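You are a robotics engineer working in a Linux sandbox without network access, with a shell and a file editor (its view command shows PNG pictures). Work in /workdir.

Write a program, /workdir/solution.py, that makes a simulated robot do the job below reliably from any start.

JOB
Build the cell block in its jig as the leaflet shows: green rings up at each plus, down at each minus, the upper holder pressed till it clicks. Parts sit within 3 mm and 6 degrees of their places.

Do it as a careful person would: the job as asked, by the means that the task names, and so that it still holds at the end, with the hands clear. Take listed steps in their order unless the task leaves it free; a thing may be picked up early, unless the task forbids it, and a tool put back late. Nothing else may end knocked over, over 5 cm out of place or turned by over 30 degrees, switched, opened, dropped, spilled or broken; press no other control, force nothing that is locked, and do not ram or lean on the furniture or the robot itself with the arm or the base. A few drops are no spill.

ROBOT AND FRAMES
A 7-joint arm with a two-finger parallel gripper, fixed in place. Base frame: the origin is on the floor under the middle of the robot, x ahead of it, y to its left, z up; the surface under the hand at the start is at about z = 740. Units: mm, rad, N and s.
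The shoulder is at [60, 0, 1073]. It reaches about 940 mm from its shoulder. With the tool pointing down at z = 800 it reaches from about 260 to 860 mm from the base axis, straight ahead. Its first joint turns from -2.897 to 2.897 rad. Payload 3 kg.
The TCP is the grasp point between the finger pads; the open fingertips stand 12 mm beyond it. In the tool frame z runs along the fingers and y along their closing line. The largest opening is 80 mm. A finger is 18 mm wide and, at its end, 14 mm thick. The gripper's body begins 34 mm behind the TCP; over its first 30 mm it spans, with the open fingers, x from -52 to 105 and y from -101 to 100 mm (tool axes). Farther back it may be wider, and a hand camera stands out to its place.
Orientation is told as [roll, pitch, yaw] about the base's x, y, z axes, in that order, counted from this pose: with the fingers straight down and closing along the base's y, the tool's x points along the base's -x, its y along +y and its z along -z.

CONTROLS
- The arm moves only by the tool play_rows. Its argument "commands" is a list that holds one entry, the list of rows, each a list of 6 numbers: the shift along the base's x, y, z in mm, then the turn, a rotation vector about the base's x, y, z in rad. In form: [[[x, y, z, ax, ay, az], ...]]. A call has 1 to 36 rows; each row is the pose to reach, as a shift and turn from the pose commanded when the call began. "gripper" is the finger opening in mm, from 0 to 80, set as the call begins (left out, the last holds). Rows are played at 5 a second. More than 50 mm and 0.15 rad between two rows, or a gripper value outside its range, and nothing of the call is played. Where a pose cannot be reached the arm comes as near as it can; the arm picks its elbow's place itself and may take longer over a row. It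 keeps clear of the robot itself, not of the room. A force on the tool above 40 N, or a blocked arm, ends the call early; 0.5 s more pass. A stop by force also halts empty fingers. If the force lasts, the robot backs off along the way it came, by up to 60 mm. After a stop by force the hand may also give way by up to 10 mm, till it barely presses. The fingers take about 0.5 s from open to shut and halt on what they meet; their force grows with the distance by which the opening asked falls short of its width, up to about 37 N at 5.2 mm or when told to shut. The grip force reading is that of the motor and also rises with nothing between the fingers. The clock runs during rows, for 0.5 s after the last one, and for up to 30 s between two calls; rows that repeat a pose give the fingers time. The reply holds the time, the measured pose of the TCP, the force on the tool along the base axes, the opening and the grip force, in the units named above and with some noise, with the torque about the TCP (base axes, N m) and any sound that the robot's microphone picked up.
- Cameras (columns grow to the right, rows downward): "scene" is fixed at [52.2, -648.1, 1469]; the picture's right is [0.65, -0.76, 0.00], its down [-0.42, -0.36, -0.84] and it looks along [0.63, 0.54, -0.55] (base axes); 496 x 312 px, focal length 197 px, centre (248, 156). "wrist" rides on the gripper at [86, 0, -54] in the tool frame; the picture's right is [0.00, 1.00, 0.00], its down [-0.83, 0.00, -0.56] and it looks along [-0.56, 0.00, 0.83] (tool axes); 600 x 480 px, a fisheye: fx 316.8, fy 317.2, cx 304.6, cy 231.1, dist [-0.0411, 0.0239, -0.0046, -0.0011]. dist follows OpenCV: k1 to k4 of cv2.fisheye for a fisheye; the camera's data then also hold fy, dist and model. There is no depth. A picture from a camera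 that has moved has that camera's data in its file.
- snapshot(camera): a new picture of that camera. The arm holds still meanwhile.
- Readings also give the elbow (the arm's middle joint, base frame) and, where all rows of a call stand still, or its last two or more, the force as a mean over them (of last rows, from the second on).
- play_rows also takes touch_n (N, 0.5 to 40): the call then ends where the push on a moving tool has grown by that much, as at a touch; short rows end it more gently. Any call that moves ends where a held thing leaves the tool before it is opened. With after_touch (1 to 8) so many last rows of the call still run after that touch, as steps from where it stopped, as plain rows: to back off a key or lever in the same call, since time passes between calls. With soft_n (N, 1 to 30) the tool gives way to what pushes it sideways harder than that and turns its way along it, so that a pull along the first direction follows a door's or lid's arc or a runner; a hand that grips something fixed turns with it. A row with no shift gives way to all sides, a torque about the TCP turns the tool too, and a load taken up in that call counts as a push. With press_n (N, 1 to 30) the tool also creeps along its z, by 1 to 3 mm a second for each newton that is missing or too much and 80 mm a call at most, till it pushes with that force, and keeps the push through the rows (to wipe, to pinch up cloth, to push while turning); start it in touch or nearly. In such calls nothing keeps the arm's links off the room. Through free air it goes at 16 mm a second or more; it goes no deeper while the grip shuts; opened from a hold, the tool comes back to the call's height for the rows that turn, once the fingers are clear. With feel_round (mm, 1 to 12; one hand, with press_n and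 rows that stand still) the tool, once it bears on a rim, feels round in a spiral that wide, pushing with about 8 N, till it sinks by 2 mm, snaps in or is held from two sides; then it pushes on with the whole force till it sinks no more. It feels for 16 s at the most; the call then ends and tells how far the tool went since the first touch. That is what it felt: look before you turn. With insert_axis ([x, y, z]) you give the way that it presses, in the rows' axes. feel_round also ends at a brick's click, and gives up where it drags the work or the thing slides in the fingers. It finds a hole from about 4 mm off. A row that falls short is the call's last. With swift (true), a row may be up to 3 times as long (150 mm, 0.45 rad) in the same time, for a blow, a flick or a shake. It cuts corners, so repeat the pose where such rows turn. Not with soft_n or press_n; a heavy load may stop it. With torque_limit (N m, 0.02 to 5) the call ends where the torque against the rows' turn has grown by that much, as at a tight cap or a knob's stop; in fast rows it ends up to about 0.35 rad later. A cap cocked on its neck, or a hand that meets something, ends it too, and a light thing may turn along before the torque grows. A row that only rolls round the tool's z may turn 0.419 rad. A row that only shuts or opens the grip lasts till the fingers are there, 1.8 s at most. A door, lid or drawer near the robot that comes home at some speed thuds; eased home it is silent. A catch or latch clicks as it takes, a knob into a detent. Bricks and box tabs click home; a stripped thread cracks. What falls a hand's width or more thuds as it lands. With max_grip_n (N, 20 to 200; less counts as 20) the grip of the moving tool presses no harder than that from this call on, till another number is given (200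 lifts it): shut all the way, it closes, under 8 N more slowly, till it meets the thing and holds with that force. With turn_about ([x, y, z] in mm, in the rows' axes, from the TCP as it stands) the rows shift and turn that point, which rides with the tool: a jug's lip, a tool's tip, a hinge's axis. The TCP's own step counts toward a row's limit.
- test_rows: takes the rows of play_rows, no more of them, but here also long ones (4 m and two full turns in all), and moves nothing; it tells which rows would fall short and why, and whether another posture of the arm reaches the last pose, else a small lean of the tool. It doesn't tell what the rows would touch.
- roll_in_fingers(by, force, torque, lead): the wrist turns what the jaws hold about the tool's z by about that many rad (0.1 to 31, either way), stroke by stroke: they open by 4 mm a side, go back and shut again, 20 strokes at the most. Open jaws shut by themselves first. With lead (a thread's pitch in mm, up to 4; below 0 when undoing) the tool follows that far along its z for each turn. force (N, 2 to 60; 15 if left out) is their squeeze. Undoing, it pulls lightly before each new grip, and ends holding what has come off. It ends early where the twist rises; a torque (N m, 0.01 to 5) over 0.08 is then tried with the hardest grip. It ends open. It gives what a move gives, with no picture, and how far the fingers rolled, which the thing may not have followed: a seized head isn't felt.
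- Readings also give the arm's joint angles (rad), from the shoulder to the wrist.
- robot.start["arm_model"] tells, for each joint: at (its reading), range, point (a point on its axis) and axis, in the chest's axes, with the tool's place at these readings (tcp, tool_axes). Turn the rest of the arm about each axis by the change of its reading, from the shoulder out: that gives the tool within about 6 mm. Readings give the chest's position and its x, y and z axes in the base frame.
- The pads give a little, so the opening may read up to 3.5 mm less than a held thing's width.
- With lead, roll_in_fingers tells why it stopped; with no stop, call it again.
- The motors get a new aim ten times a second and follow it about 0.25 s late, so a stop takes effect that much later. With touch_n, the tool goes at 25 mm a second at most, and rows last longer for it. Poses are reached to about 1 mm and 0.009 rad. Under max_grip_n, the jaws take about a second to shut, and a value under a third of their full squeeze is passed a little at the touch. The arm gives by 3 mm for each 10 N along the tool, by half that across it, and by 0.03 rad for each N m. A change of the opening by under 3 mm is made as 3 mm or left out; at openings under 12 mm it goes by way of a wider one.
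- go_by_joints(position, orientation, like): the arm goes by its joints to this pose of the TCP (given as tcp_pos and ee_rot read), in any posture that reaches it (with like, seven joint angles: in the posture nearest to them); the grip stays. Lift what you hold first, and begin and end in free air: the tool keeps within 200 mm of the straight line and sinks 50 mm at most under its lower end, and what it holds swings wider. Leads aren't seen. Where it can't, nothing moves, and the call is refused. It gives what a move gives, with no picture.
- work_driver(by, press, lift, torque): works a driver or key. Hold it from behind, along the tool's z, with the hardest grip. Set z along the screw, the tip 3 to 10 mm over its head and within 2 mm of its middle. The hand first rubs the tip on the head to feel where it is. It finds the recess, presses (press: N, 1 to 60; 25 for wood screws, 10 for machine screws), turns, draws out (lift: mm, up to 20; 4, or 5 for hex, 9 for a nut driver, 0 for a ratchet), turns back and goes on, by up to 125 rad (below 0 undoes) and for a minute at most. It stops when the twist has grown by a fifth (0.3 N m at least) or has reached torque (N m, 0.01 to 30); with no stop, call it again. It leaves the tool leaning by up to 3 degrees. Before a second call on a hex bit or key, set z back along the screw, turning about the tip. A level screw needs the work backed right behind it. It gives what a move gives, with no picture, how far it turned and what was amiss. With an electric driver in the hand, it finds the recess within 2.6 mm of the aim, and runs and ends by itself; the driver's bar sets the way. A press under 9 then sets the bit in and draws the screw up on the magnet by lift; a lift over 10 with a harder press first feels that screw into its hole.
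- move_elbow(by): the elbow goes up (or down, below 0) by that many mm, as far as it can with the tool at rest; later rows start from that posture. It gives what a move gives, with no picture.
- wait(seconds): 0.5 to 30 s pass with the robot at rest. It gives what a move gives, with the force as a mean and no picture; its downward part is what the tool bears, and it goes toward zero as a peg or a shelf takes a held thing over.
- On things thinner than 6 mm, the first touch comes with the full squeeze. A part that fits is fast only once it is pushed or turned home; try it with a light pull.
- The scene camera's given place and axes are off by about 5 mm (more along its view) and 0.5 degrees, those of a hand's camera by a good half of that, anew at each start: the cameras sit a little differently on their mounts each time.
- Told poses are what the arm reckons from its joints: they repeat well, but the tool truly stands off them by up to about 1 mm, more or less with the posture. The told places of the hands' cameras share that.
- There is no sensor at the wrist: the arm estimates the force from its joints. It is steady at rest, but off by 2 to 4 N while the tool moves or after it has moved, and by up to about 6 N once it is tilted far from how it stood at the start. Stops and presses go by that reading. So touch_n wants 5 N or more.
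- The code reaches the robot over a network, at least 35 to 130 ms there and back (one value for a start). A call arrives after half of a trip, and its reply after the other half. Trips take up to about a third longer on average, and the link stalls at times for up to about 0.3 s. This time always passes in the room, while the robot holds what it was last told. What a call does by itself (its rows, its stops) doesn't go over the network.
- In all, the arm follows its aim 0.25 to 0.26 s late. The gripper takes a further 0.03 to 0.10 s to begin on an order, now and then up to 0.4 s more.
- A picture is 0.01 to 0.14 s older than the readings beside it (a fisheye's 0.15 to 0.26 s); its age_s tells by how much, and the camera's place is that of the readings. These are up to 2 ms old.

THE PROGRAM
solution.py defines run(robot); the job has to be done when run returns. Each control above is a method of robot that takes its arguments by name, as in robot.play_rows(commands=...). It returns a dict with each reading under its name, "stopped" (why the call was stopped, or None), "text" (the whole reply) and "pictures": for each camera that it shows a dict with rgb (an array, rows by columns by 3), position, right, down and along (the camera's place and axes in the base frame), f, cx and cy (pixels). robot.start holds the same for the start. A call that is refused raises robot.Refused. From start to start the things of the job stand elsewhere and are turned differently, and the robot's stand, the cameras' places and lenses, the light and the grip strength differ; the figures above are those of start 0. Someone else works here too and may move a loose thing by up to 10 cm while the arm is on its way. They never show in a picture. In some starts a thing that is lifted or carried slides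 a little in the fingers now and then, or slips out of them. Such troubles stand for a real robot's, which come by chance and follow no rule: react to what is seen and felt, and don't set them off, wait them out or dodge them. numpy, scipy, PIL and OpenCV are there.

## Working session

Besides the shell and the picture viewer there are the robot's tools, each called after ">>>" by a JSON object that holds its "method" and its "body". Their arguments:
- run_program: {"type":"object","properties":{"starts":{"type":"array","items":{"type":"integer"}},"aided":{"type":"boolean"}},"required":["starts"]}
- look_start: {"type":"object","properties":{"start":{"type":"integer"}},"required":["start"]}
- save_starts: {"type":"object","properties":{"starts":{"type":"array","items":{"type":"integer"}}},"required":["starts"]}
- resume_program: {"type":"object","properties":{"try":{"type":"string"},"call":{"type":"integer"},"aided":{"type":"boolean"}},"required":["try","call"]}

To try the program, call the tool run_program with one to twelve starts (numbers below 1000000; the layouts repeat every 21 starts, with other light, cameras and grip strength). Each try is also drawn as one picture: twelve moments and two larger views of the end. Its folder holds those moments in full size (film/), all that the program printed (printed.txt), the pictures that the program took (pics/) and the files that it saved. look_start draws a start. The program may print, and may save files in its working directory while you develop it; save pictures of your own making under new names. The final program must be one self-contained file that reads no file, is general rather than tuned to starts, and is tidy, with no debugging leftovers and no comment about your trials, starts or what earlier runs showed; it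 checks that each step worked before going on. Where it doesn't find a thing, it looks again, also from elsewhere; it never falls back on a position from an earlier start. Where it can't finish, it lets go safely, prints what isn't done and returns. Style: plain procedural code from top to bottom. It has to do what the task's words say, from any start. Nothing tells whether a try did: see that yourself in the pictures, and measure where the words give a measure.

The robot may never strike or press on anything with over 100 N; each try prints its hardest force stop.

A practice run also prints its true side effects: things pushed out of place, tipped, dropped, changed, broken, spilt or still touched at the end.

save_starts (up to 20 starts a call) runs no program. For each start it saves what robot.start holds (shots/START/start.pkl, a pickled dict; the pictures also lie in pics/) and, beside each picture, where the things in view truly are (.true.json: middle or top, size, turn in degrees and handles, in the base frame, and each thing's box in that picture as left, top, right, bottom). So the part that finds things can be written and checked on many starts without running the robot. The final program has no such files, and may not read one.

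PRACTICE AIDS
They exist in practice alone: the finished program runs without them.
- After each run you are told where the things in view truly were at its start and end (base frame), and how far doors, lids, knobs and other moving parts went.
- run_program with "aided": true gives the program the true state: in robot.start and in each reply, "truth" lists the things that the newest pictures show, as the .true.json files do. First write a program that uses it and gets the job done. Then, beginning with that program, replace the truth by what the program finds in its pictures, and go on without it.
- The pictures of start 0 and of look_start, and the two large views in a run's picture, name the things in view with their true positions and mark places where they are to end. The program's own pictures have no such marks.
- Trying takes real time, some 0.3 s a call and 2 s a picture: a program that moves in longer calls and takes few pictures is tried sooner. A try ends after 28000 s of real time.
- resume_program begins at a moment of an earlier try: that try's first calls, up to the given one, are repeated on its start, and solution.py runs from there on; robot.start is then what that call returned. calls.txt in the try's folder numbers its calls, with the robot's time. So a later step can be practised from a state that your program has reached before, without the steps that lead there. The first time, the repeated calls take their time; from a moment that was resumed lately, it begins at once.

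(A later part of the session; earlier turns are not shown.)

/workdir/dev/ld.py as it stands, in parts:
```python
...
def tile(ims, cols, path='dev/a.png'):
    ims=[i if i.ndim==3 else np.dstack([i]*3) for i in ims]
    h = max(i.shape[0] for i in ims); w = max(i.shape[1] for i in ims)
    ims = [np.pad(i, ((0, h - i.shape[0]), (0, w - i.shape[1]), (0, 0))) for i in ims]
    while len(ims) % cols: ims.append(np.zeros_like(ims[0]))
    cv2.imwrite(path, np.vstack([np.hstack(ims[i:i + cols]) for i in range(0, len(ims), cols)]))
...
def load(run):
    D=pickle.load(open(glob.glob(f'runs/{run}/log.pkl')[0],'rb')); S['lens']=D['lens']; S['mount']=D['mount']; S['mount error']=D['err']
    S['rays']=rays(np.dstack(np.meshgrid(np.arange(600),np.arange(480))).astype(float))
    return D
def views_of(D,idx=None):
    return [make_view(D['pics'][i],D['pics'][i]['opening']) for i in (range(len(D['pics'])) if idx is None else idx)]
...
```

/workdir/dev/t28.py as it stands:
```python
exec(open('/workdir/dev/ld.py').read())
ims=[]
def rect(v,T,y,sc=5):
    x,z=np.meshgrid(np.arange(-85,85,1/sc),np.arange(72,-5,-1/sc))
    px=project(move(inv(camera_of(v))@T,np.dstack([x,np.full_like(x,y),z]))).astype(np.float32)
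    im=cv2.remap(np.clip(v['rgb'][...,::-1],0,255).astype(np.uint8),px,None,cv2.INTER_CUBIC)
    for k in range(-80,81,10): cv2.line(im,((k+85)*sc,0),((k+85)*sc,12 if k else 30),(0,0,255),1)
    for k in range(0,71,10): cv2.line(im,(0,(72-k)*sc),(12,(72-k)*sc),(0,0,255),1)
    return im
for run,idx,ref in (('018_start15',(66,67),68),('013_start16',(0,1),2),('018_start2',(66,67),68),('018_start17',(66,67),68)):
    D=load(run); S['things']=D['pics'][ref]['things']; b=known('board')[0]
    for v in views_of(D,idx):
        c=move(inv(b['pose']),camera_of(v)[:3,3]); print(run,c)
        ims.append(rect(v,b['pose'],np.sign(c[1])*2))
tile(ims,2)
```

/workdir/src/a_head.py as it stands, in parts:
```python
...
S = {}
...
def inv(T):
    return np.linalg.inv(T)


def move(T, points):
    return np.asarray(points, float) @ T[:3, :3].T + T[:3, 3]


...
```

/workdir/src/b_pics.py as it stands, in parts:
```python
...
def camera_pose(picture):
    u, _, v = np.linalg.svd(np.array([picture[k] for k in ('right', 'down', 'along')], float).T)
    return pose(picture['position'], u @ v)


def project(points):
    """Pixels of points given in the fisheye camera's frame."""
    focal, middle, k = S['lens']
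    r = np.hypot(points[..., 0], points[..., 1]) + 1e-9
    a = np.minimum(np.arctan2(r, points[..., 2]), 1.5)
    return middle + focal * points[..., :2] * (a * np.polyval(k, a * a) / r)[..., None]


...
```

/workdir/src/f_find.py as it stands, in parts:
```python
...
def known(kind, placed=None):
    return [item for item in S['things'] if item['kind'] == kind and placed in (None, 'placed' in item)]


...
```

View /workdir/dev/a.png

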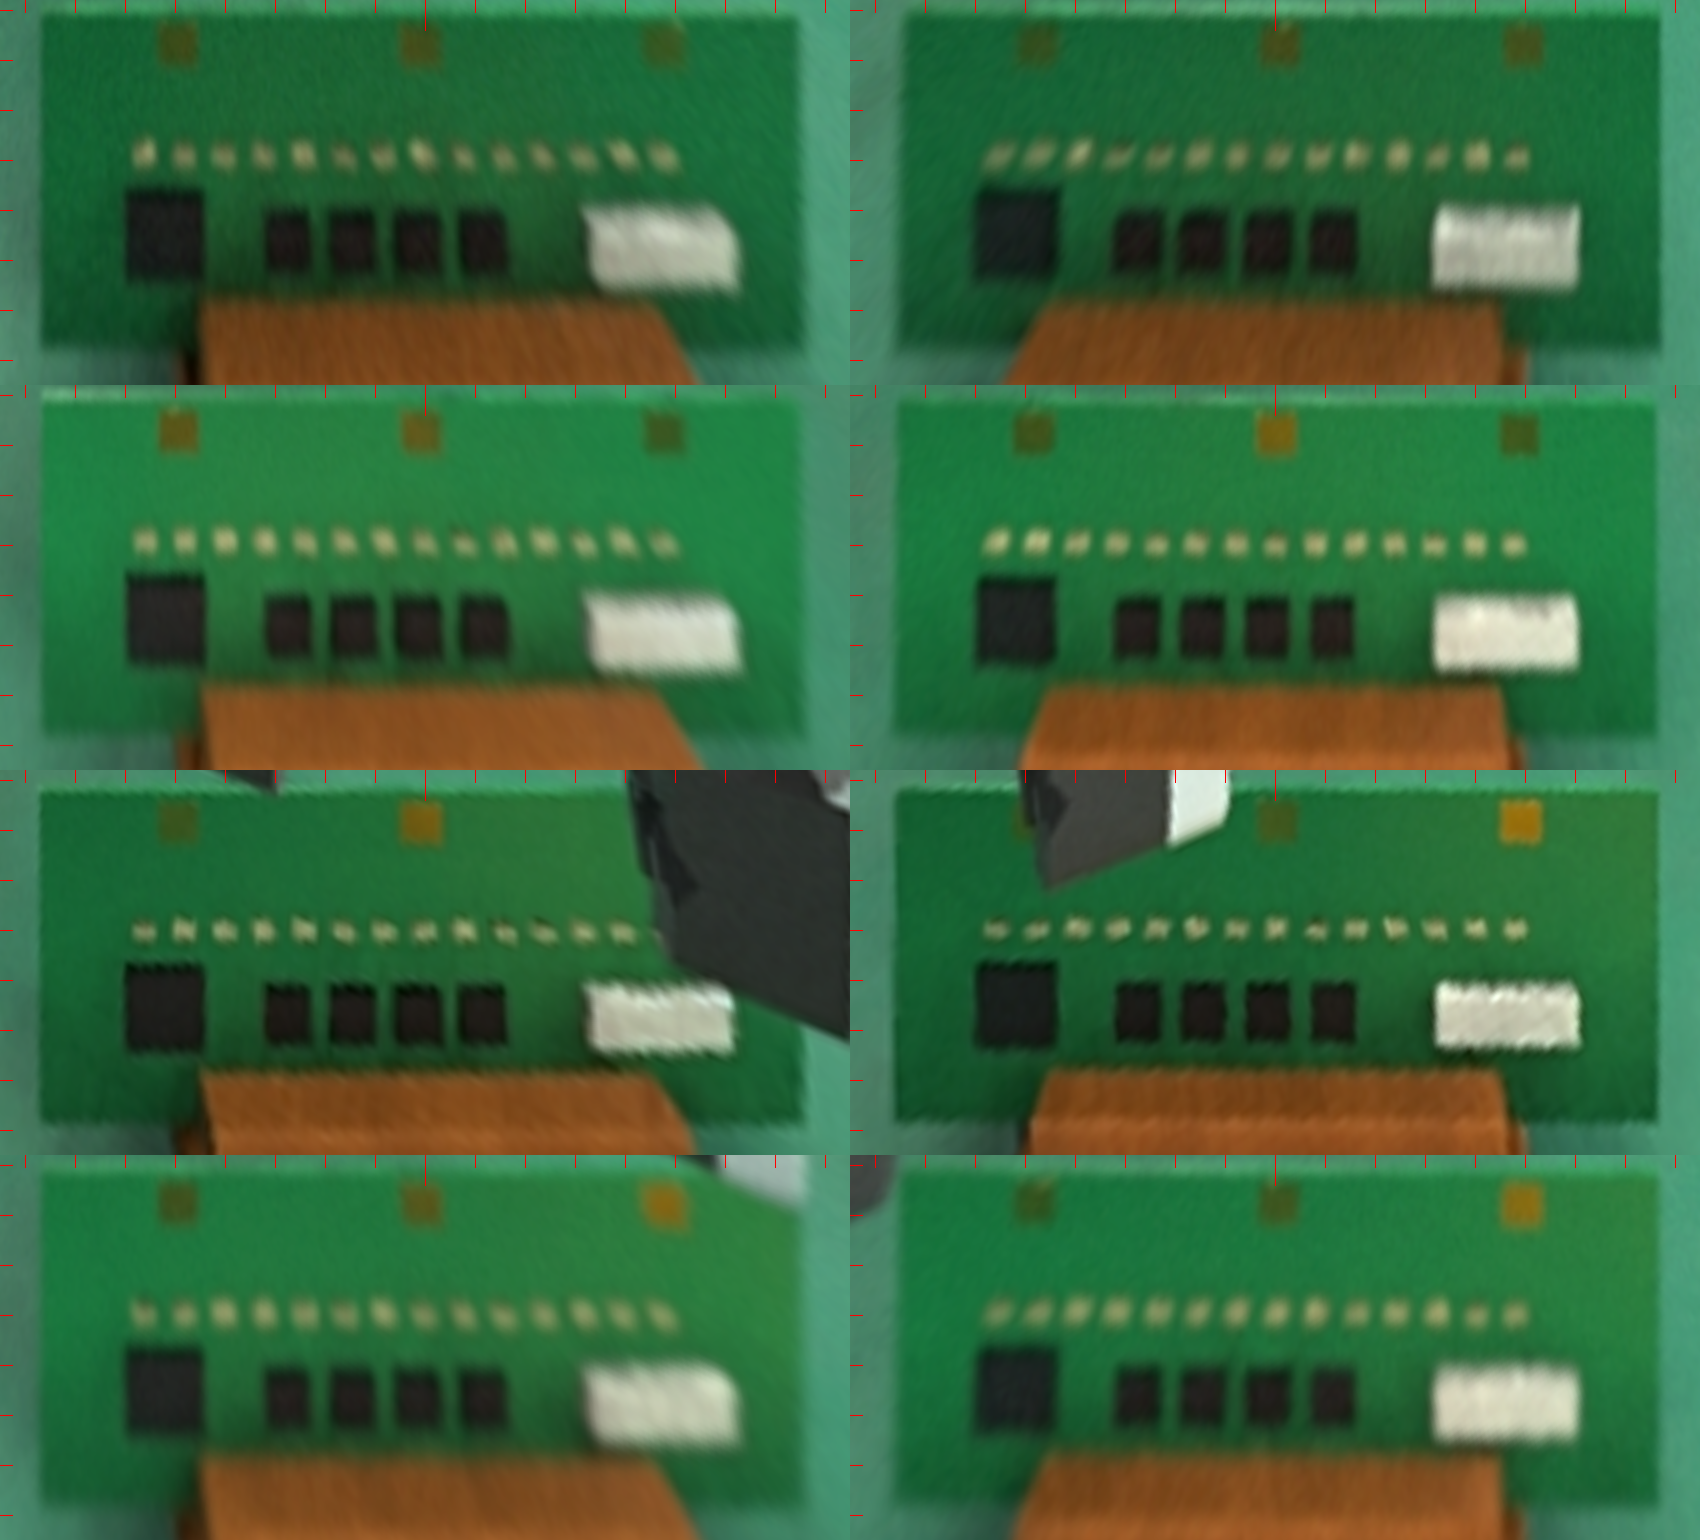

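```bash
cd /workdir && cat > dev/t30.py <<'E'
exec(open('/workdir/dev/t28.py').read().split('for run')[0])
for run,ref in (('018_start15',68),('018_start0',68),('018_start17',68),('018_start2',68)):
    D=load(run); S['things']=D['pics'][ref]['things']; b=known('board')[0]
    best={}
    for i,p in enumerate(D['pics'][:68]):
        c=move(inv(b['pose']),np.array(p['position']))
        px=project(move(inv(camera_pose(p)),move(b['pose'],(0,0,30))))
        if 60<px[0]<540 and 20<px[1]<300:
            s=np.sign(c[1]); q=abs(c[1])/np.linalg.norm(c)**2.5
            if q>best.get(s,(0,))[0]: best[s]=(q,i,c)
    for s,(q,i,c) in sorted(best.items()):
        print(run,s,i,c); ims.append(rect(views_of(D,[i])[0],b['pose'],s*2,4))
tile(ims,2)
E
python dev/t30.py
```

```text
018_start15 -1.0 30 [  57.57 -133.43  205.43]
018_start0 -1.0 19 [  90.82 -248.35  126.53]
018_start17 -1.0 19 [  74.15 -183.96  138.61]
018_start2 -1.0 18 [  19.57 -190.58  202.04]
```

View /workdir/dev/a.png

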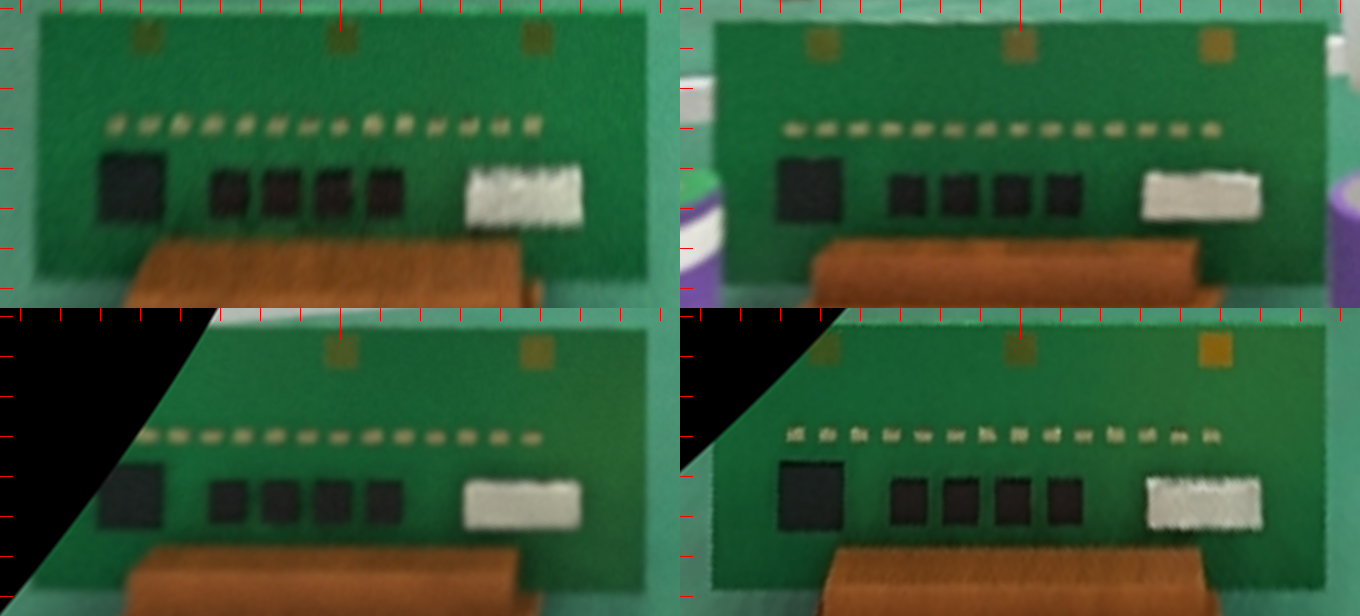

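```bash
cd /workdir && wc -l src/*.py && cat src/a_head.py src/b_pics.py src/c_models.py
```

```text
   94 src/a_head.py
   91 src/b_pics.py
   69 src/c_models.py
  200 src/d_fit.py
  132 src/e_arm.py
  146 src/f_find.py
  132 src/g_plan.py
  231 src/h_hand.py
  197 src/i_job.py
 1292 total
"""Build a 2 x 6 cell block in its jig, guided by the hand camera.

Lengths are in mm. A pose is a 4 x 4 matrix in the base frame.
"""
from itertools import product

import cv2
import numpy as np
from scipy.ndimage import gaussian_filter1d, maximum_filter, uniform_filter1d
from scipy.spatial.transform import Rotation

TABLE = 740.0
SHOULDER = np.array([60.0, 0.0, 1073.0])
FINGERS_DOWN = np.diag([-1.0, 1.0, -1.0])

# What the program knows: the robot, its last reading, the pose last commanded,
# the correction of the camera's mount, and the things on the bench.
S = {}


class Trouble(Exception):
    """A step did not work."""


# ---------------------------------------------------------------- poses

def pose(position=(0, 0, 0), rotation=np.eye(3)):
    T = np.eye(4)
    T[:3, :3], T[:3, 3] = rotation, position
    return T


def turn(axis, degrees):
    return Rotation.from_euler(axis, degrees, degrees=True).as_matrix()


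def flat(x, y, z, yaw=0.0):
    return pose((x, y, z), turn('z', yaw))


def nudge(step):
    """The pose of a shift (mm) and a rotation vector (degrees)."""
    return pose(step[:3], Rotation.from_rotvec(np.radians(step[3:])).as_matrix())


def as_step(T):
    return np.r_[T[:3, 3], np.degrees(Rotation.from_matrix(T[:3, :3]).as_rotvec())]


def inv(T):
    return np.linalg.inv(T)


def move(T, points):
    return np.asarray(points, float) @ T[:3, :3].T + T[:3, 3]


def raised(T, height):
    return pose((0, 0, height)) @ T


def turned(T, rotation, point):
    """T, turned about a point."""
    return pose(point, rotation) @ pose(-point) @ T


def levelled(T, height):
    return flat(T[0, 3], T[1, 3], height, yaw_of(T))


def yaw_of(T):
    return np.degrees(np.arctan2(T[1, 0], T[0, 0]))


def wrap(degrees, period=360):
    return (degrees + period / 2) % period - period / 2


def bearing(point):
    return np.degrees(np.arctan2(point[1] - SHOULDER[1], point[0] - SHOULDER[0]))


def radius(point):
    return np.hypot(point[0] - SHOULDER[0], point[1] - SHOULDER[1])


def polar(distance, azimuth, z):
    a = np.radians(azimuth)
    return np.array([SHOULDER[0] + distance * np.cos(a), SHOULDER[1] + distance * np.sin(a), z])


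def unit(v):
    return v / (np.linalg.norm(v, axis=-1, keepdims=True) + 1e-12)


# ---------------------------------------------------------------- pictures

# Colour classes, one bit each, so that they can be joined with |.
MAT, PURPLE, BLUE, ORANGE, YELLOW, RED, BLACK, GREY, RING, PCB, HIDDEN = (1 << i for i in range(11))
MAT_RGB = np.array([74.0, 140.0, 109.0])


def balance(rgb):
    """Scale the colours so that the bench mat looks the same in any light."""
    r, g, b = rgb[::4, ::4].reshape(-1, 3).T + 1.0
    mat = (g > 50) & (abs(r / g - 0.53) < 0.16) & (abs(b / g - 0.78) < 0.16)
    if mat.sum() > 400:
        S['gain'] = MAT_RGB / np.median(np.c_[r, g, b][mat], axis=0)
    return (rgb * S.get('gain', 1.0)).astype(np.float32)


def classify(rgb):
    h, s, v = cv2.split(cv2.cvtColor(cv2.GaussianBlur(rgb, (0, 0), 0.6), cv2.COLOR_RGB2HSV))
    rules = [((v < 85) & (s * v < 18), BLACK),
             (s < 0.2, GREY),
             ((h > 243) & (h < 320), PURPLE),
             ((h > 195) & (h <= 243), BLUE),
             ((h >= 320) | (h < 10), RED),
             (h < 36, ORANGE),
             (h < 75, YELLOW),
             ((s > 0.42) & (h < 145) & (v > 140), RING),
             ((s > 0.6) & (h < 152), PCB)]
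    return np.select(*zip(*rules), MAT).astype(np.uint16)


def camera_pose(picture):
    u, _, v = np.linalg.svd(np.array([picture[k] for k in ('right', 'down', 'along')], float).T)
    return pose(picture['position'], u @ v)


def project(points):
    """Pixels of points given in the fisheye camera's frame."""
    focal, middle, k = S['lens']
    r = np.hypot(points[..., 0], points[..., 1]) + 1e-9
    a = np.minimum(np.arctan2(r, points[..., 2]), 1.5)
    return middle + focal * points[..., :2] * (a * np.polyval(k, a * a) / r)[..., None]


def rays(pixels):
    """Directions, in the camera's frame, in which these pixels look."""
    focal, middle, k = S['lens']
    xy = (pixels - middle) / focal
    a = d = np.linalg.norm(xy, axis=-1, keepdims=True) + 1e-9
    for _ in range(6):
        a = d / np.polyval(k, a * a)
    return np.concatenate([xy * np.sin(a) / d, np.cos(a)], -1)


def learn_camera(picture, tool):
    """Note the lens, the camera's place on the tool, and where each pixel looks."""
    S['lens'] = (np.array([picture['f'], picture['fy']]), np.array([picture['cx'], picture['cy']]),
                 np.r_[picture['dist'][::-1], 1.0])
    S['mount'], S['mount error'] = inv(tool) @ camera_pose(picture), np.zeros(6)
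    rows, columns = picture['rgb'].shape[:2]
    S['rays'] = rays(np.dstack(np.meshgrid(np.arange(columns), np.arange(rows))).astype(float))


def make_view(picture, opening):
    """A picture with its colour classes; the hand and the dark corners count as hidden."""
    rgb = balance(picture['rgb'].astype(np.float32))
    label = classify(rgb)
    eye, d = S['mount'][:3, 3], S['rays'] @ S['mount'][:3, :3].T
    back = np.maximum(-d[..., 0], 1e-6)
    fingers = ((eye[2] + (eye[0] - 11) * d[..., 2] / back < 15)
               & ((eye[0] + 9) * abs(d[..., 1]) / back > opening / 2 - 3))
    label[fingers | (back > 2.6 * d[..., 2]) | (S['rays'][..., 2] < 0.5)] = HIDDEN
    label[[0, -1]] = label[:, [0, -1]] = HIDDEN
    return {'rgb': rgb, 'label': label, 'tool': camera_pose(picture) @ inv(S['mount'])}


def camera_of(view):
    return view['tool'] @ S['mount'] @ nudge(S['mount error'])


def labels_at(view, pixels):
    rows, columns = view['label'].shape
    return view['label'][np.clip(np.rint(pixels[..., 1]).astype(int), 0, rows - 1),
                         np.clip(np.rint(pixels[..., 0]).astype(int), 0, columns - 1)]



def colour_share(views, points, colours):
    """The share of these points, as far as the views show them, that has one of the colours."""
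    label = np.concatenate([labels_at(view, project(move(inv(camera_of(view)), points))) for view in views])
    return ((label & colours) > 0).sum() / max(1, (label != HIDDEN).sum())

# ---------------------------------------------------------------- shapes of the things

def prism(colour, outline, z0, z1):
    """A convex upright solid: its bounding planes, and points along its edges."""
    a = np.array(outline, float)
    b = np.roll(a, -1, 0)
    sides = np.c_[unit(b - a)[:, ::-1] * (1, -1), np.zeros(len(a))]
    up = np.array([0, 0, 1.0])
    edges = []
    for i, side in enumerate(sides):
        for p, q, other in (((*a[i], z1), (*b[i], z1), up), ((*a[i], z0), (*b[i], z0), -up),
                            ((*a[i], z0), (*a[i], z1), sides[i - 1])):
            p, q = np.array(p), np.array(q)
            count = max(1, int(np.linalg.norm(q - p) / 4))
            edges += [(p + (q - p) * (k + 0.5) / count, unit(q - p), side, other) for k in range(count)]
    return {'colour': colour, 'outline': a, 'z': (z0, z1), 'edges': np.array(edges),
            'normals': np.vstack([sides, up, -up]), 'offsets': np.r_[(sides[:, :2] * a).sum(1), z1, -z0]}


def box(colour, x0, x1, y0, y1, z0, z1):
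    (x0, x1), (y0, y1) = sorted((x0, x1)), sorted((y0, y1))
    return prism(colour, [(x0, y0), (x1, y0), (x1, y1), (x0, y1)], z0, z1)


def rod(colour, x, y, r, z0, z1):
    a = np.arange(24) * np.pi / 12
    return prism(colour, np.c_[np.cos(a), np.sin(a)] * r * 1.005 + (x, y), z0, z1)


BOTH = (-1, 1)
COLUMNS = (np.arange(6) - 2.5) * 24.5
SOCKETS = [(u, v) for v in (17.5, -17.5) for u in COLUMNS]
POCKETS = (-49.0, 0.0, 49.0)
MARKS_AT = -52.0
SLEEVE = PURPLE | BLUE | RED

# The block's frame has x along its rows and y away from the jig's strip of marks.
# A cell's z points to its plus end; the board's chips face its -y.
SHAPES = {
    'jig': [box(GREY, -115, 115, -61.5, 54.9, -8, 0)]
    + [box(ORANGE, s * 40.4, s * 72.5, t * 31.1, t * 40.4, 0, 7.3) for s in BOTH for t in BOTH]
    + [box(ORANGE, s * 84.3, s * 95.4, -14, 14, 0, 8) for s in BOTH],
    'lower holder': [box(BLACK, -73.7, 73.7, -29.9, 29.9, 0, 1.8)]
    + [rod(BLACK, u, v, 11.8, 1.8, 15.3) for u, v in SOCKETS]
    + [box(BLACK, s * 78, s * 82.4, -6.9, 6.9, 0, 72.2) for s in BOTH]
    + [box(BLACK, s * 73.7, s * 78, -6.9, 6.9, 0, 60.2) for s in BOTH],
    'upper holder': [box(BLUE, -73.5, 73.5, -29.6, 29.6, 9.4, 11.7), box(BLUE, -86.2, 86.2, -7, 7, 9.4, 11.7)]
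    + [box(BLUE, -73.5, 73.5, s * 28.7, s * 29.6, 11.7, 14.5) for s in BOTH]
    + [box(BLUE, s * 72.6, s * 73.5, -28.7, 28.7, 11.7, 14.5) for s in BOTH]
    + [box(BLUE, s * 84, s * 86.2, -7, 7, 1, 9.4) for s in BOTH]
    + [rod(BLUE, u, v, 12.1, 0, 9.4) for u, v in SOCKETS],
    'cell': [rod(SLEEVE, 0, 0, 10.45, -35, 25.3), rod(GREY, 0, 0, 10.5, 25.3, 32),
             rod(SLEEVE, 0, 0, 10.5, 32, 34.8), rod(GREY, 0, 0, 8.3, -35.2, -35),
             rod(RING, 0, 0, 9.9, 34.8, 34.9), rod(GREY, 0, 0, 5.1, 34.9, 35)],
    'board': [box(PCB, -76.9, 76.9, -0.8, 0.8, 0, 65.8), box(GREY, 33, 60, -4.2, -0.8, 18.2, 28.1),
              box(BLACK, -60, -44, -2.5, -0.8, 16.2, 32)]
    + [box(BLACK, x - 4.5, x + 4.5, -2.5, -0.8, 18, 28) for x in (-27.4, -14.4, -1.5, 11.5)],
    'stand': [box(ORANGE, -49.7, 49.7, -30, 30, 0, 6), box(ORANGE, -45.3, 45.3, -11.7, 11.7, 6, 18.5)],
    'plate': [box(GREY, -22.5, 22.5, -27, 27, 0, 0.4), box(GREY, -7, 7, -0.3, 0.3, 0.4, 20)],
    'caddy': [box(YELLOW, -66, 66, -43, 43, 0, 6)]
    + [rod(YELLOW, x, y, 14, 6, 24) for x in (-46, 0, 46) for y in (-23, 23)],
    'leaflet': [box(GREY, -215, 215, 0, 40, 0, 300)],
}


def thing(kind, T):
    return {'kind': kind, 'pose': T}
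```

```bash
cd /workdir && cat src/d_fit.py src/e_arm.py
```

```text
# ---------------------------------------------------------------- measuring poses

def first_hits(things, eye, directions):
    """Distance and colour of the first solid on each ray."""
    distance, colour = np.full(len(directions), np.inf), np.zeros(len(directions), int)
    for item in things:
        back = inv(item['pose'])
        o, d = move(back, eye), directions @ back[:3, :3].T
        for part in SHAPES[item['kind']]:
            along = d @ part['normals'].T + 1e-12
            t = (part['offsets'] - part['normals'] @ o) / along
            enter = np.where(along < 0, t, 0).max(1)
            hit = (enter < np.where(along > 0, t, np.inf).min(1)) & (enter < distance)
            distance[hit], colour[hit] = enter[hit], part['colour']
    return distance, colour


def outline(view, item, scene):
    """Points of a thing where its colour should meet another in this view, with the edge's normal."""
    parts = SHAPES[item['kind']]
    edges = np.vstack([part['edges'] for part in parts])
    colour = np.concatenate([np.full(len(part['edges']), part['colour']) for part in parts])
    camera = camera_of(view)
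    seen = inv(camera) @ item['pose']
    sight = inv(seen)[:3, 3] - edges[:, 0]
    keep = (sight * edges[:, 2]).sum(1) * (sight * edges[:, 3]).sum(1) < 0
    keep &= labels_at(view, project(move(seen, edges[:, 0]))) != HIDDEN
    if item['kind'] == 'jig':
        keep &= edges[:, 0, 2] > -1
    edges, colour, sight = edges[keep], colour[keep], sight[keep]
    points = edges[:, 0]
    pixels = project(move(seen, points))
    outward = np.cross(edges[:, 1], sight)
    outward *= np.sign((outward * (edges[:, 2] + edges[:, 3])).sum(1))[:, None]
    normals = unit(project(move(seen, points + 0.1 * edges[:, 1])) - pixels)[:, ::-1] * (1, -1)
    normals *= np.sign((normals * (project(move(seen, points + 0.1 * unit(outward))) - pixels)).sum(1))[:, None]
    probes = np.vstack([pixels + k * normals for k in (-1.5, 0.3, 2.5)])
    distance, met = first_hits(scene, camera[:3, 3], rays(probes) @ camera[:3, :3].T)
    distance, same = distance.reshape(3, -1), met.reshape(3, -1) == colour
    keep = same[0] & ~same[1:].any(0) & (distance[1] > np.linalg.norm(sight, axis=1) - 3)
    return points[keep], pixels[keep], normals[keep], colour[keep]


def find_edges(view, pixels, normals, colour, reach):
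    """How far out along each normal the colour really ends (pixels), and whether it does.

    Mere shading of the thing's own colour counts little.
    """
    s = np.arange(-reach - 3, reach + 3.01, 0.25)
    line = (pixels[:, None] + s[:, None] * normals[:, None]).astype(np.float32)
    beside = (normals[:, None, ::-1] * (1, -1)).astype(np.float32)
    rgb = sum(cv2.remap(view['rgb'], line + k * beside, None, cv2.INTER_CUBIC) for k in (-1, 0, 1)) / 3
    label = labels_at(view, line)
    inside = ((label & colour[:, None]) > 0).astype(float)
    own = unit((rgb * inside[..., None]).sum(1))[:, None] * np.where(colour == BLACK, 0, 0.85)[:, None, None]
    change = gaussian_filter1d(rgb, 2.5, axis=1, order=1) * 4
    slope = np.linalg.norm(change - unit(own) * (change * own).sum(2, keepdims=True), axis=2)
    inside = uniform_filter1d(inside, 7, axis=1)
    gate = np.clip(inside[:, 4:-20] - inside[:, 20:-4], 0, 1)
    peak = (slope[:, 12:-12] >= slope[:, 11:-13]) & (slope[:, 12:-12] >= slope[:, 13:-11])
    merit = peak * gate * np.sqrt(slope[:, 12:-12]) * np.exp(-0.5 * (s[12:-12] / reach) ** 2)
    i, k = np.arange(len(pixels)), merit.argmax(1)
    a, b, c = (slope[i, k + 12 + j] for j in (-1, 0, 1))
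    found = (merit[i, k] > 0) & (gate[i, k] > 0.4) & (b > 3) & (label[i, k + 24] != HIDDEN)
    return s[k + 12] + 0.125 * (a - c) / np.minimum(a - 2 * b + c, -1e-6), found


def fit(item, views, spread, others=(), reaches=(8, 5, 3, 2), pivot=np.eye(4), mount_spread=np.zeros(6), joined=()):
    """Fit a thing's outline to the views; returns its pose and the share of the outline that matches.

    The spreads say how far the pose (in the frame `pivot` of the thing) and the camera's mount may be off.
    The `joined` things move with it, and their outlines count too.
    """
    start, spreads = item['pose'] @ pivot, np.r_[spread, mount_spread]
    free, x, mount, share = np.flatnonzero(spreads), np.zeros(12), S['mount error'], 0.0
    group = [item, *joined]
    others = [other for other in others if not any(other is member for member in group)]
    offsets = [inv(item['pose']) @ member['pose'] for member in group]

    def placed(x):
        S['mount error'] = mount + x[6:]
        return start @ nudge(x[:6]) @ inv(pivot)

    for reach in reaches:
        matches, expected = [], 0
        moved = [thing(member['kind'], placed(x) @ offset) for member, offset in zip(group, offsets)]
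        for view, (member, offset) in product(views, zip(moved, offsets)):
            points, pixels, normals, colour = outline(view, member, moved + others)
            expected += len(points)
            if len(points):
                out, ok = find_edges(view, pixels, normals, colour, reach)
                matches.append((view, move(offset, points[ok]), (pixels + out[:, None] * normals)[ok], normals[ok]))
        count = sum(len(match[1]) for match in matches)
        if count < 8:
            return item['pose'], 0.0

        def errors(x):
            T = placed(x)
            return np.concatenate([((project(move(inv(camera_of(view)) @ T, points)) - pixels) * normals).sum(1)
                                   for view, points, pixels, normals in matches])

        for _ in range(5):
            e = errors(x)
            J = np.array([(errors(x + 0.01 * np.eye(12)[k]) - e) / 0.01 for k in free]).T
            w = min(1, 30 * len(views) / count) / 0.3 ** 2 / (1 + (e / (0.25 * reach)) ** 2)
            prior = 1 / spreads[free] ** 2
            x[free] -= np.linalg.solve(J.T @ (w[:, None] * J) + np.diag(prior), J.T @ (w * e) + prior * x[free])
        share = (abs(errors(x)) < 1.2).sum() / expected
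    return placed(x), share


# ---------------------------------------------------------------- searching

GRID = 2.0


def plan_view(views, middle, half, z):
    """The level z as the views agree on it: a function from colours to a map of their share."""
    x, y = np.meshgrid(*(m + np.arange(-half, half + 1, GRID) for m in middle[:2]))
    points = np.dstack([x, y, np.full_like(x, z)])
    shares = {}
    for view in views:
        camera = camera_of(view)
        down = (camera[2, 3] - z) / np.linalg.norm(points - camera[:3, 3], axis=2)
        near = down > 0.45
        label = labels_at(view, project(move(inv(camera), points[near])))
        for colour in np.unique(label[label != HIDDEN]):
            shares.setdefault(colour, np.zeros(x.shape, np.float32))[near] += (label == colour) * down[near] ** 3
    total = sum(shares.values()) + np.full(x.shape, 0.01, np.float32)
    return points, lambda colours: sum(share for colour, share in shares.items() if colour & colours) / total


def stencil(shapes, yaw, size):
    """A mask of these outlines, turned by yaw, with weights that add up to one."""
    mask = np.zeros((4 * size, 4 * size), np.uint8)
    for shape, value in shapes:
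        corners = shape['outline'] @ turn('z', yaw)[:2, :2].T * 4 / GRID + 2 * size - 0.5
        cv2.fillConvexPoly(mask, np.rint(corners).astype(np.int32), value)
    mask = cv2.resize(mask.astype(np.float32), (size, size), interpolation=cv2.INTER_AREA)
    return mask / mask.sum()


def patch(colours, weight, shapes, holes=()):
    return colours, weight, [(shape, 1) for shape in shapes] + [(hole, 0) for hole in holes]


def slab(x, y):
    return box(0, -x, x, -y, y, 0, 1)


def disc(r, x=0.0, y=0.0):
    return rod(0, x, y, r, 0, 1)


def blot(colours, x, y):
    """A rectangle of a colour, with something else around it."""
    return [patch(colours, 1, [slab(x - 2, y - 2)]), patch(colours, -1, [slab(x + 10, y + 10)], [slab(x + 3, y + 3)])]


# How things look from above: the level to look at, the turns to try, and patches of colour.
PATTERNS = {
    'jig': (TABLE + 10, range(0, 360, 4),
            [patch(ORANGE, 0.5, SHAPES['jig'][1:]),
             patch(GREY | RED, 0.5, [box(0, -111, 111, -59, 52, 0, 1)], [slab(96, 41)]),
             patch(GREY | RED, -0.5, [box(0, -124, 124, -71, 64, 0, 1)], [box(0, -116, 116, -63, 56, 0, 1)]),
             patch(RED, 1, [box(0, -70, 70, MARKS_AT - 6, MARKS_AT + 6, 0, 1)])]),
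    'lower holder': (TABLE + 8, range(0, 180, 4), blot(BLACK, 76, 30)),
    'upper holder': (TABLE + 10, range(0, 180, 4), blot(BLUE, 76, 30)),
    'stand': (TABLE + 10, range(0, 180, 5), blot(ORANGE, 47, 22)),
    'plate': (TABLE, range(0, 180, 6), blot(GREY, 22.5, 27)),
    'caddy': (TABLE + 6, range(0, 180, 5), blot(YELLOW, 66, 43)),
    'leaflet': (TABLE, range(0, 360, 3),
                [patch(GREY, 1, [box(0, -205, 205, 4, 40, 0, 1)]),
                 patch(GREY, -1, [box(0, -205, 205, -16, -4, 0, 1)]),
                 patch(GREY, -0.5, [box(0, s * 222, s * 250, 0, 20, 0, 1) for s in BOTH])]),
    'plus end': (TABLE + 73, [0], [patch(RING, 1, [disc(9.5)], [disc(5.5)]), patch(GREY, 0.3, [disc(3.5)]),
                                   patch(RING, -1, [disc(17)], [disc(13)])]),
    'minus end': (TABLE + 73, [0], [patch(GREY, 0.8, [disc(7)]), patch(PURPLE, 0.5, [disc(11)], [disc(8.5)]),
                                    patch(GREY, -1, [disc(14)], [disc(11)])]),
    'lying cell': (TABLE + 11, range(0, 180, 6), blot(PURPLE, 35, 10)),
}


def search(views, name, middle, half, least):
    """Places within `half` of `middle` that match a pattern, best first: (score, x, y, yaw)."""
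    z, yaws, patches = PATTERNS[name]
    extent = max(np.linalg.norm(shape['outline'], axis=1).max() for _, _, shapes in patches for shape, _ in shapes)
    size = 2 * int(extent / GRID) + 3
    points, share = plan_view(views, middle, half + extent, z)
    maps = [np.asarray(share(colours), np.float32) for colours, _, _ in patches]
    best, best_yaw = np.full(points.shape[:2], -1.0), np.zeros(points.shape[:2])
    for yaw in yaws:
        score = sum(weight * cv2.filter2D(image, -1, stencil(shapes, yaw, size))
                    for image, (_, weight, shapes) in zip(maps, patches))
        best_yaw[score > best], best = yaw, np.maximum(best, score)
    peaks = (best > least) & (best == maximum_filter(best, size // 2))
    peaks &= (abs(points[..., :2] - middle[:2]) <= half).all(2)
    return sorted(zip(best[peaks], points[peaks, 0], points[peaks, 1], best_yaw[peaks]), reverse=True)


# ---------------------------------------------------------------- the arm

CRUISE = 920.0


def tool_pose(position, yaw, lean=(0, 0)):
    """Fingers down, turned by yaw, then leant by a level rotation vector (degrees)."""
    return pose(position, nudge([0, 0, 0, *lean, 0])[:3, :3] @ turn('z', yaw) @ FINGERS_DOWN)


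def angles_of(T):
    """The yaw and lean of a tool pose; the yaw is counted the way the wrist can turn."""
    axis = np.cross((0, 0, -1), T[:3, 2])
    lean = unit(axis)[:2] * np.degrees(np.arctan2(np.linalg.norm(axis), -T[2, 2]))
    yaw = yaw_of(nudge([0, 0, 0, *-lean, 0])[:3, :3] @ T[:3, :3] @ FINGERS_DOWN)
    middle = bearing(T[:3, 3]) + 45
    return np.r_[middle + wrap(yaw - middle), lean]


def reach_left(T):
    """How much farther the arm could stretch at this pose."""
    z = T[:3, 2]
    wrist = T[:3, 3] - 207 * z - SHOULDER
    along = wrist @ z
    return 719 - np.hypot(along, np.linalg.norm(wrist - along * z) - 88)


def note(reply):
    S['reading'] = reply
    S['heard'] |= set(str(reply.get('heard')).replace(',', ' ').split())
    S['tool'] = pose(reply['tcp_pos'], Rotation.from_euler('xyz', reply['ee_rot']).as_matrix() @ FINGERS_DOWN)


def leg(a, b, pace):
    """Poses along a straight way from a to b, with a soft start and end; pace is in mm per row."""
    qa, qb = np.r_[a[:3, 3], angles_of(a)], np.r_[b[:3, 3], angles_of(b)]
    count = int(max(np.linalg.norm(qb[:3] - qa[:3]) / pace, np.linalg.norm(qb[3:] - qa[3:]) / 6) + 1)
    t = np.arange(1, count + 1) / count
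    t = t - 0.35 * np.sin(2 * np.pi * t) / (2 * np.pi)
    return [tool_pose(q[:3], q[3], q[4:]) for q in qa + t[:, None] * (qb - qa)]


def follow(path, **options):
    """Play these tool poses; returns why the arm stopped early, if it did."""
    while path:
        rows = []
        for T in path[:36]:
            rotation = Rotation.from_matrix(T[:3, :3] @ S['aim'][:3, :3].T).as_rotvec()
            if np.linalg.norm(rotation) > 2.8:
                break
            rows.append([float(x) for x in np.r_[T[:3, 3] - S['aim'][:3, 3], rotation]])
        note(S['robot'].play_rows(commands=[rows], **options))
        S['aim'], path = path[len(rows) - 1], path[len(rows):]
        stopped = S['reading']['stopped'] or ('out of reach' if 'out of reach' in S['reading']['text'] else None)
        if stopped:
            S['aim'] = S['tool']
            if 'left the tool' in stopped and S['held'] is not None:
                item, S['held'] = S['held'], None
                raise Trouble(f"the {item['kind']} slipped out of the fingers")
            return stopped
    return None


def glide(*targets, pace=34, **options):
    """Go through free air by way of these poses, and come to rest."""
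    path = [S['aim']]
    for T in targets:
        path += leg(path[-1], T, pace)
    stopped = follow(path[1:] + [path[-1]] * 2, **options)
    if stopped:
        raise Trouble(f'the arm stopped: {stopped}')


def aloft(T):
    """The pose above T, drawn in from the back of the bench, where the hand can turn and cruise."""
    p = T[:3, 3]
    return pose(polar(min(radius(p), 680), bearing(p), max(p[2], CRUISE)), T[:3, :3])


def above(T):
    return raised(T, max(0, CRUISE - T[2, 3]))


def travel(T, **options):
    """Go up, across and down to T."""
    here = S['aim']
    if np.linalg.norm(as_step(inv(here) @ T)[3:]) < 25 and min(here[2, 3], T[2, 3]) >= CRUISE:
        glide(T, **options)
    else:
        glide(above(here), aloft(here), aloft(T), above(T), T, **options)


def settle(T, within=0.25):
    """Correct the arm's small errors until the measured pose is T."""
    for _ in range(4):
        error = as_step(inv(S['tool']) @ T)
        if np.linalg.norm(error[:2]) < within and abs(error[2]) < 2 * within and abs(error[3:]).max() < within:
            break
        glide(S['aim'] @ nudge(0.7 * error))
    S['aim'] = T


def fingers(opening, **options):
    """Set the fingers, and return the opening at which they come to rest."""
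    follow([S['aim']] * 4, gripper=float(opening), **options)
    return S['reading']['opening']


def look():
    return make_view(S['robot'].snapshot(camera='wrist')['pictures']['wrist'], S['reading']['opening'])


def look_from(T, **options):
    travel(T, **options)
    return look()


def facing(target, yaw, distance, slant=0.0, lean=(0, 0)):
    """The tool pose whose camera is `distance` from the target, which it sees `slant` off the fingers' line."""
    T = tool_pose((0, 0, 0), yaw, lean)
    sight = np.array([-np.sin(np.radians(slant)), 0, np.cos(np.radians(slant))])
    return pose(target - T[:3, :3] @ (S['mount'][:3, 3] + distance * sight), T[:3, :3])



def within_reach(T):
    """T, drawn toward the robot as far as the arm needs."""
    for _ in range(40):
        if reach_left(T) < 8:
            T = pose(polar(radius(T[:3, 3]) - 10, bearing(T[:3, 3]), T[2, 3]), T[:3, :3])
    return T
```

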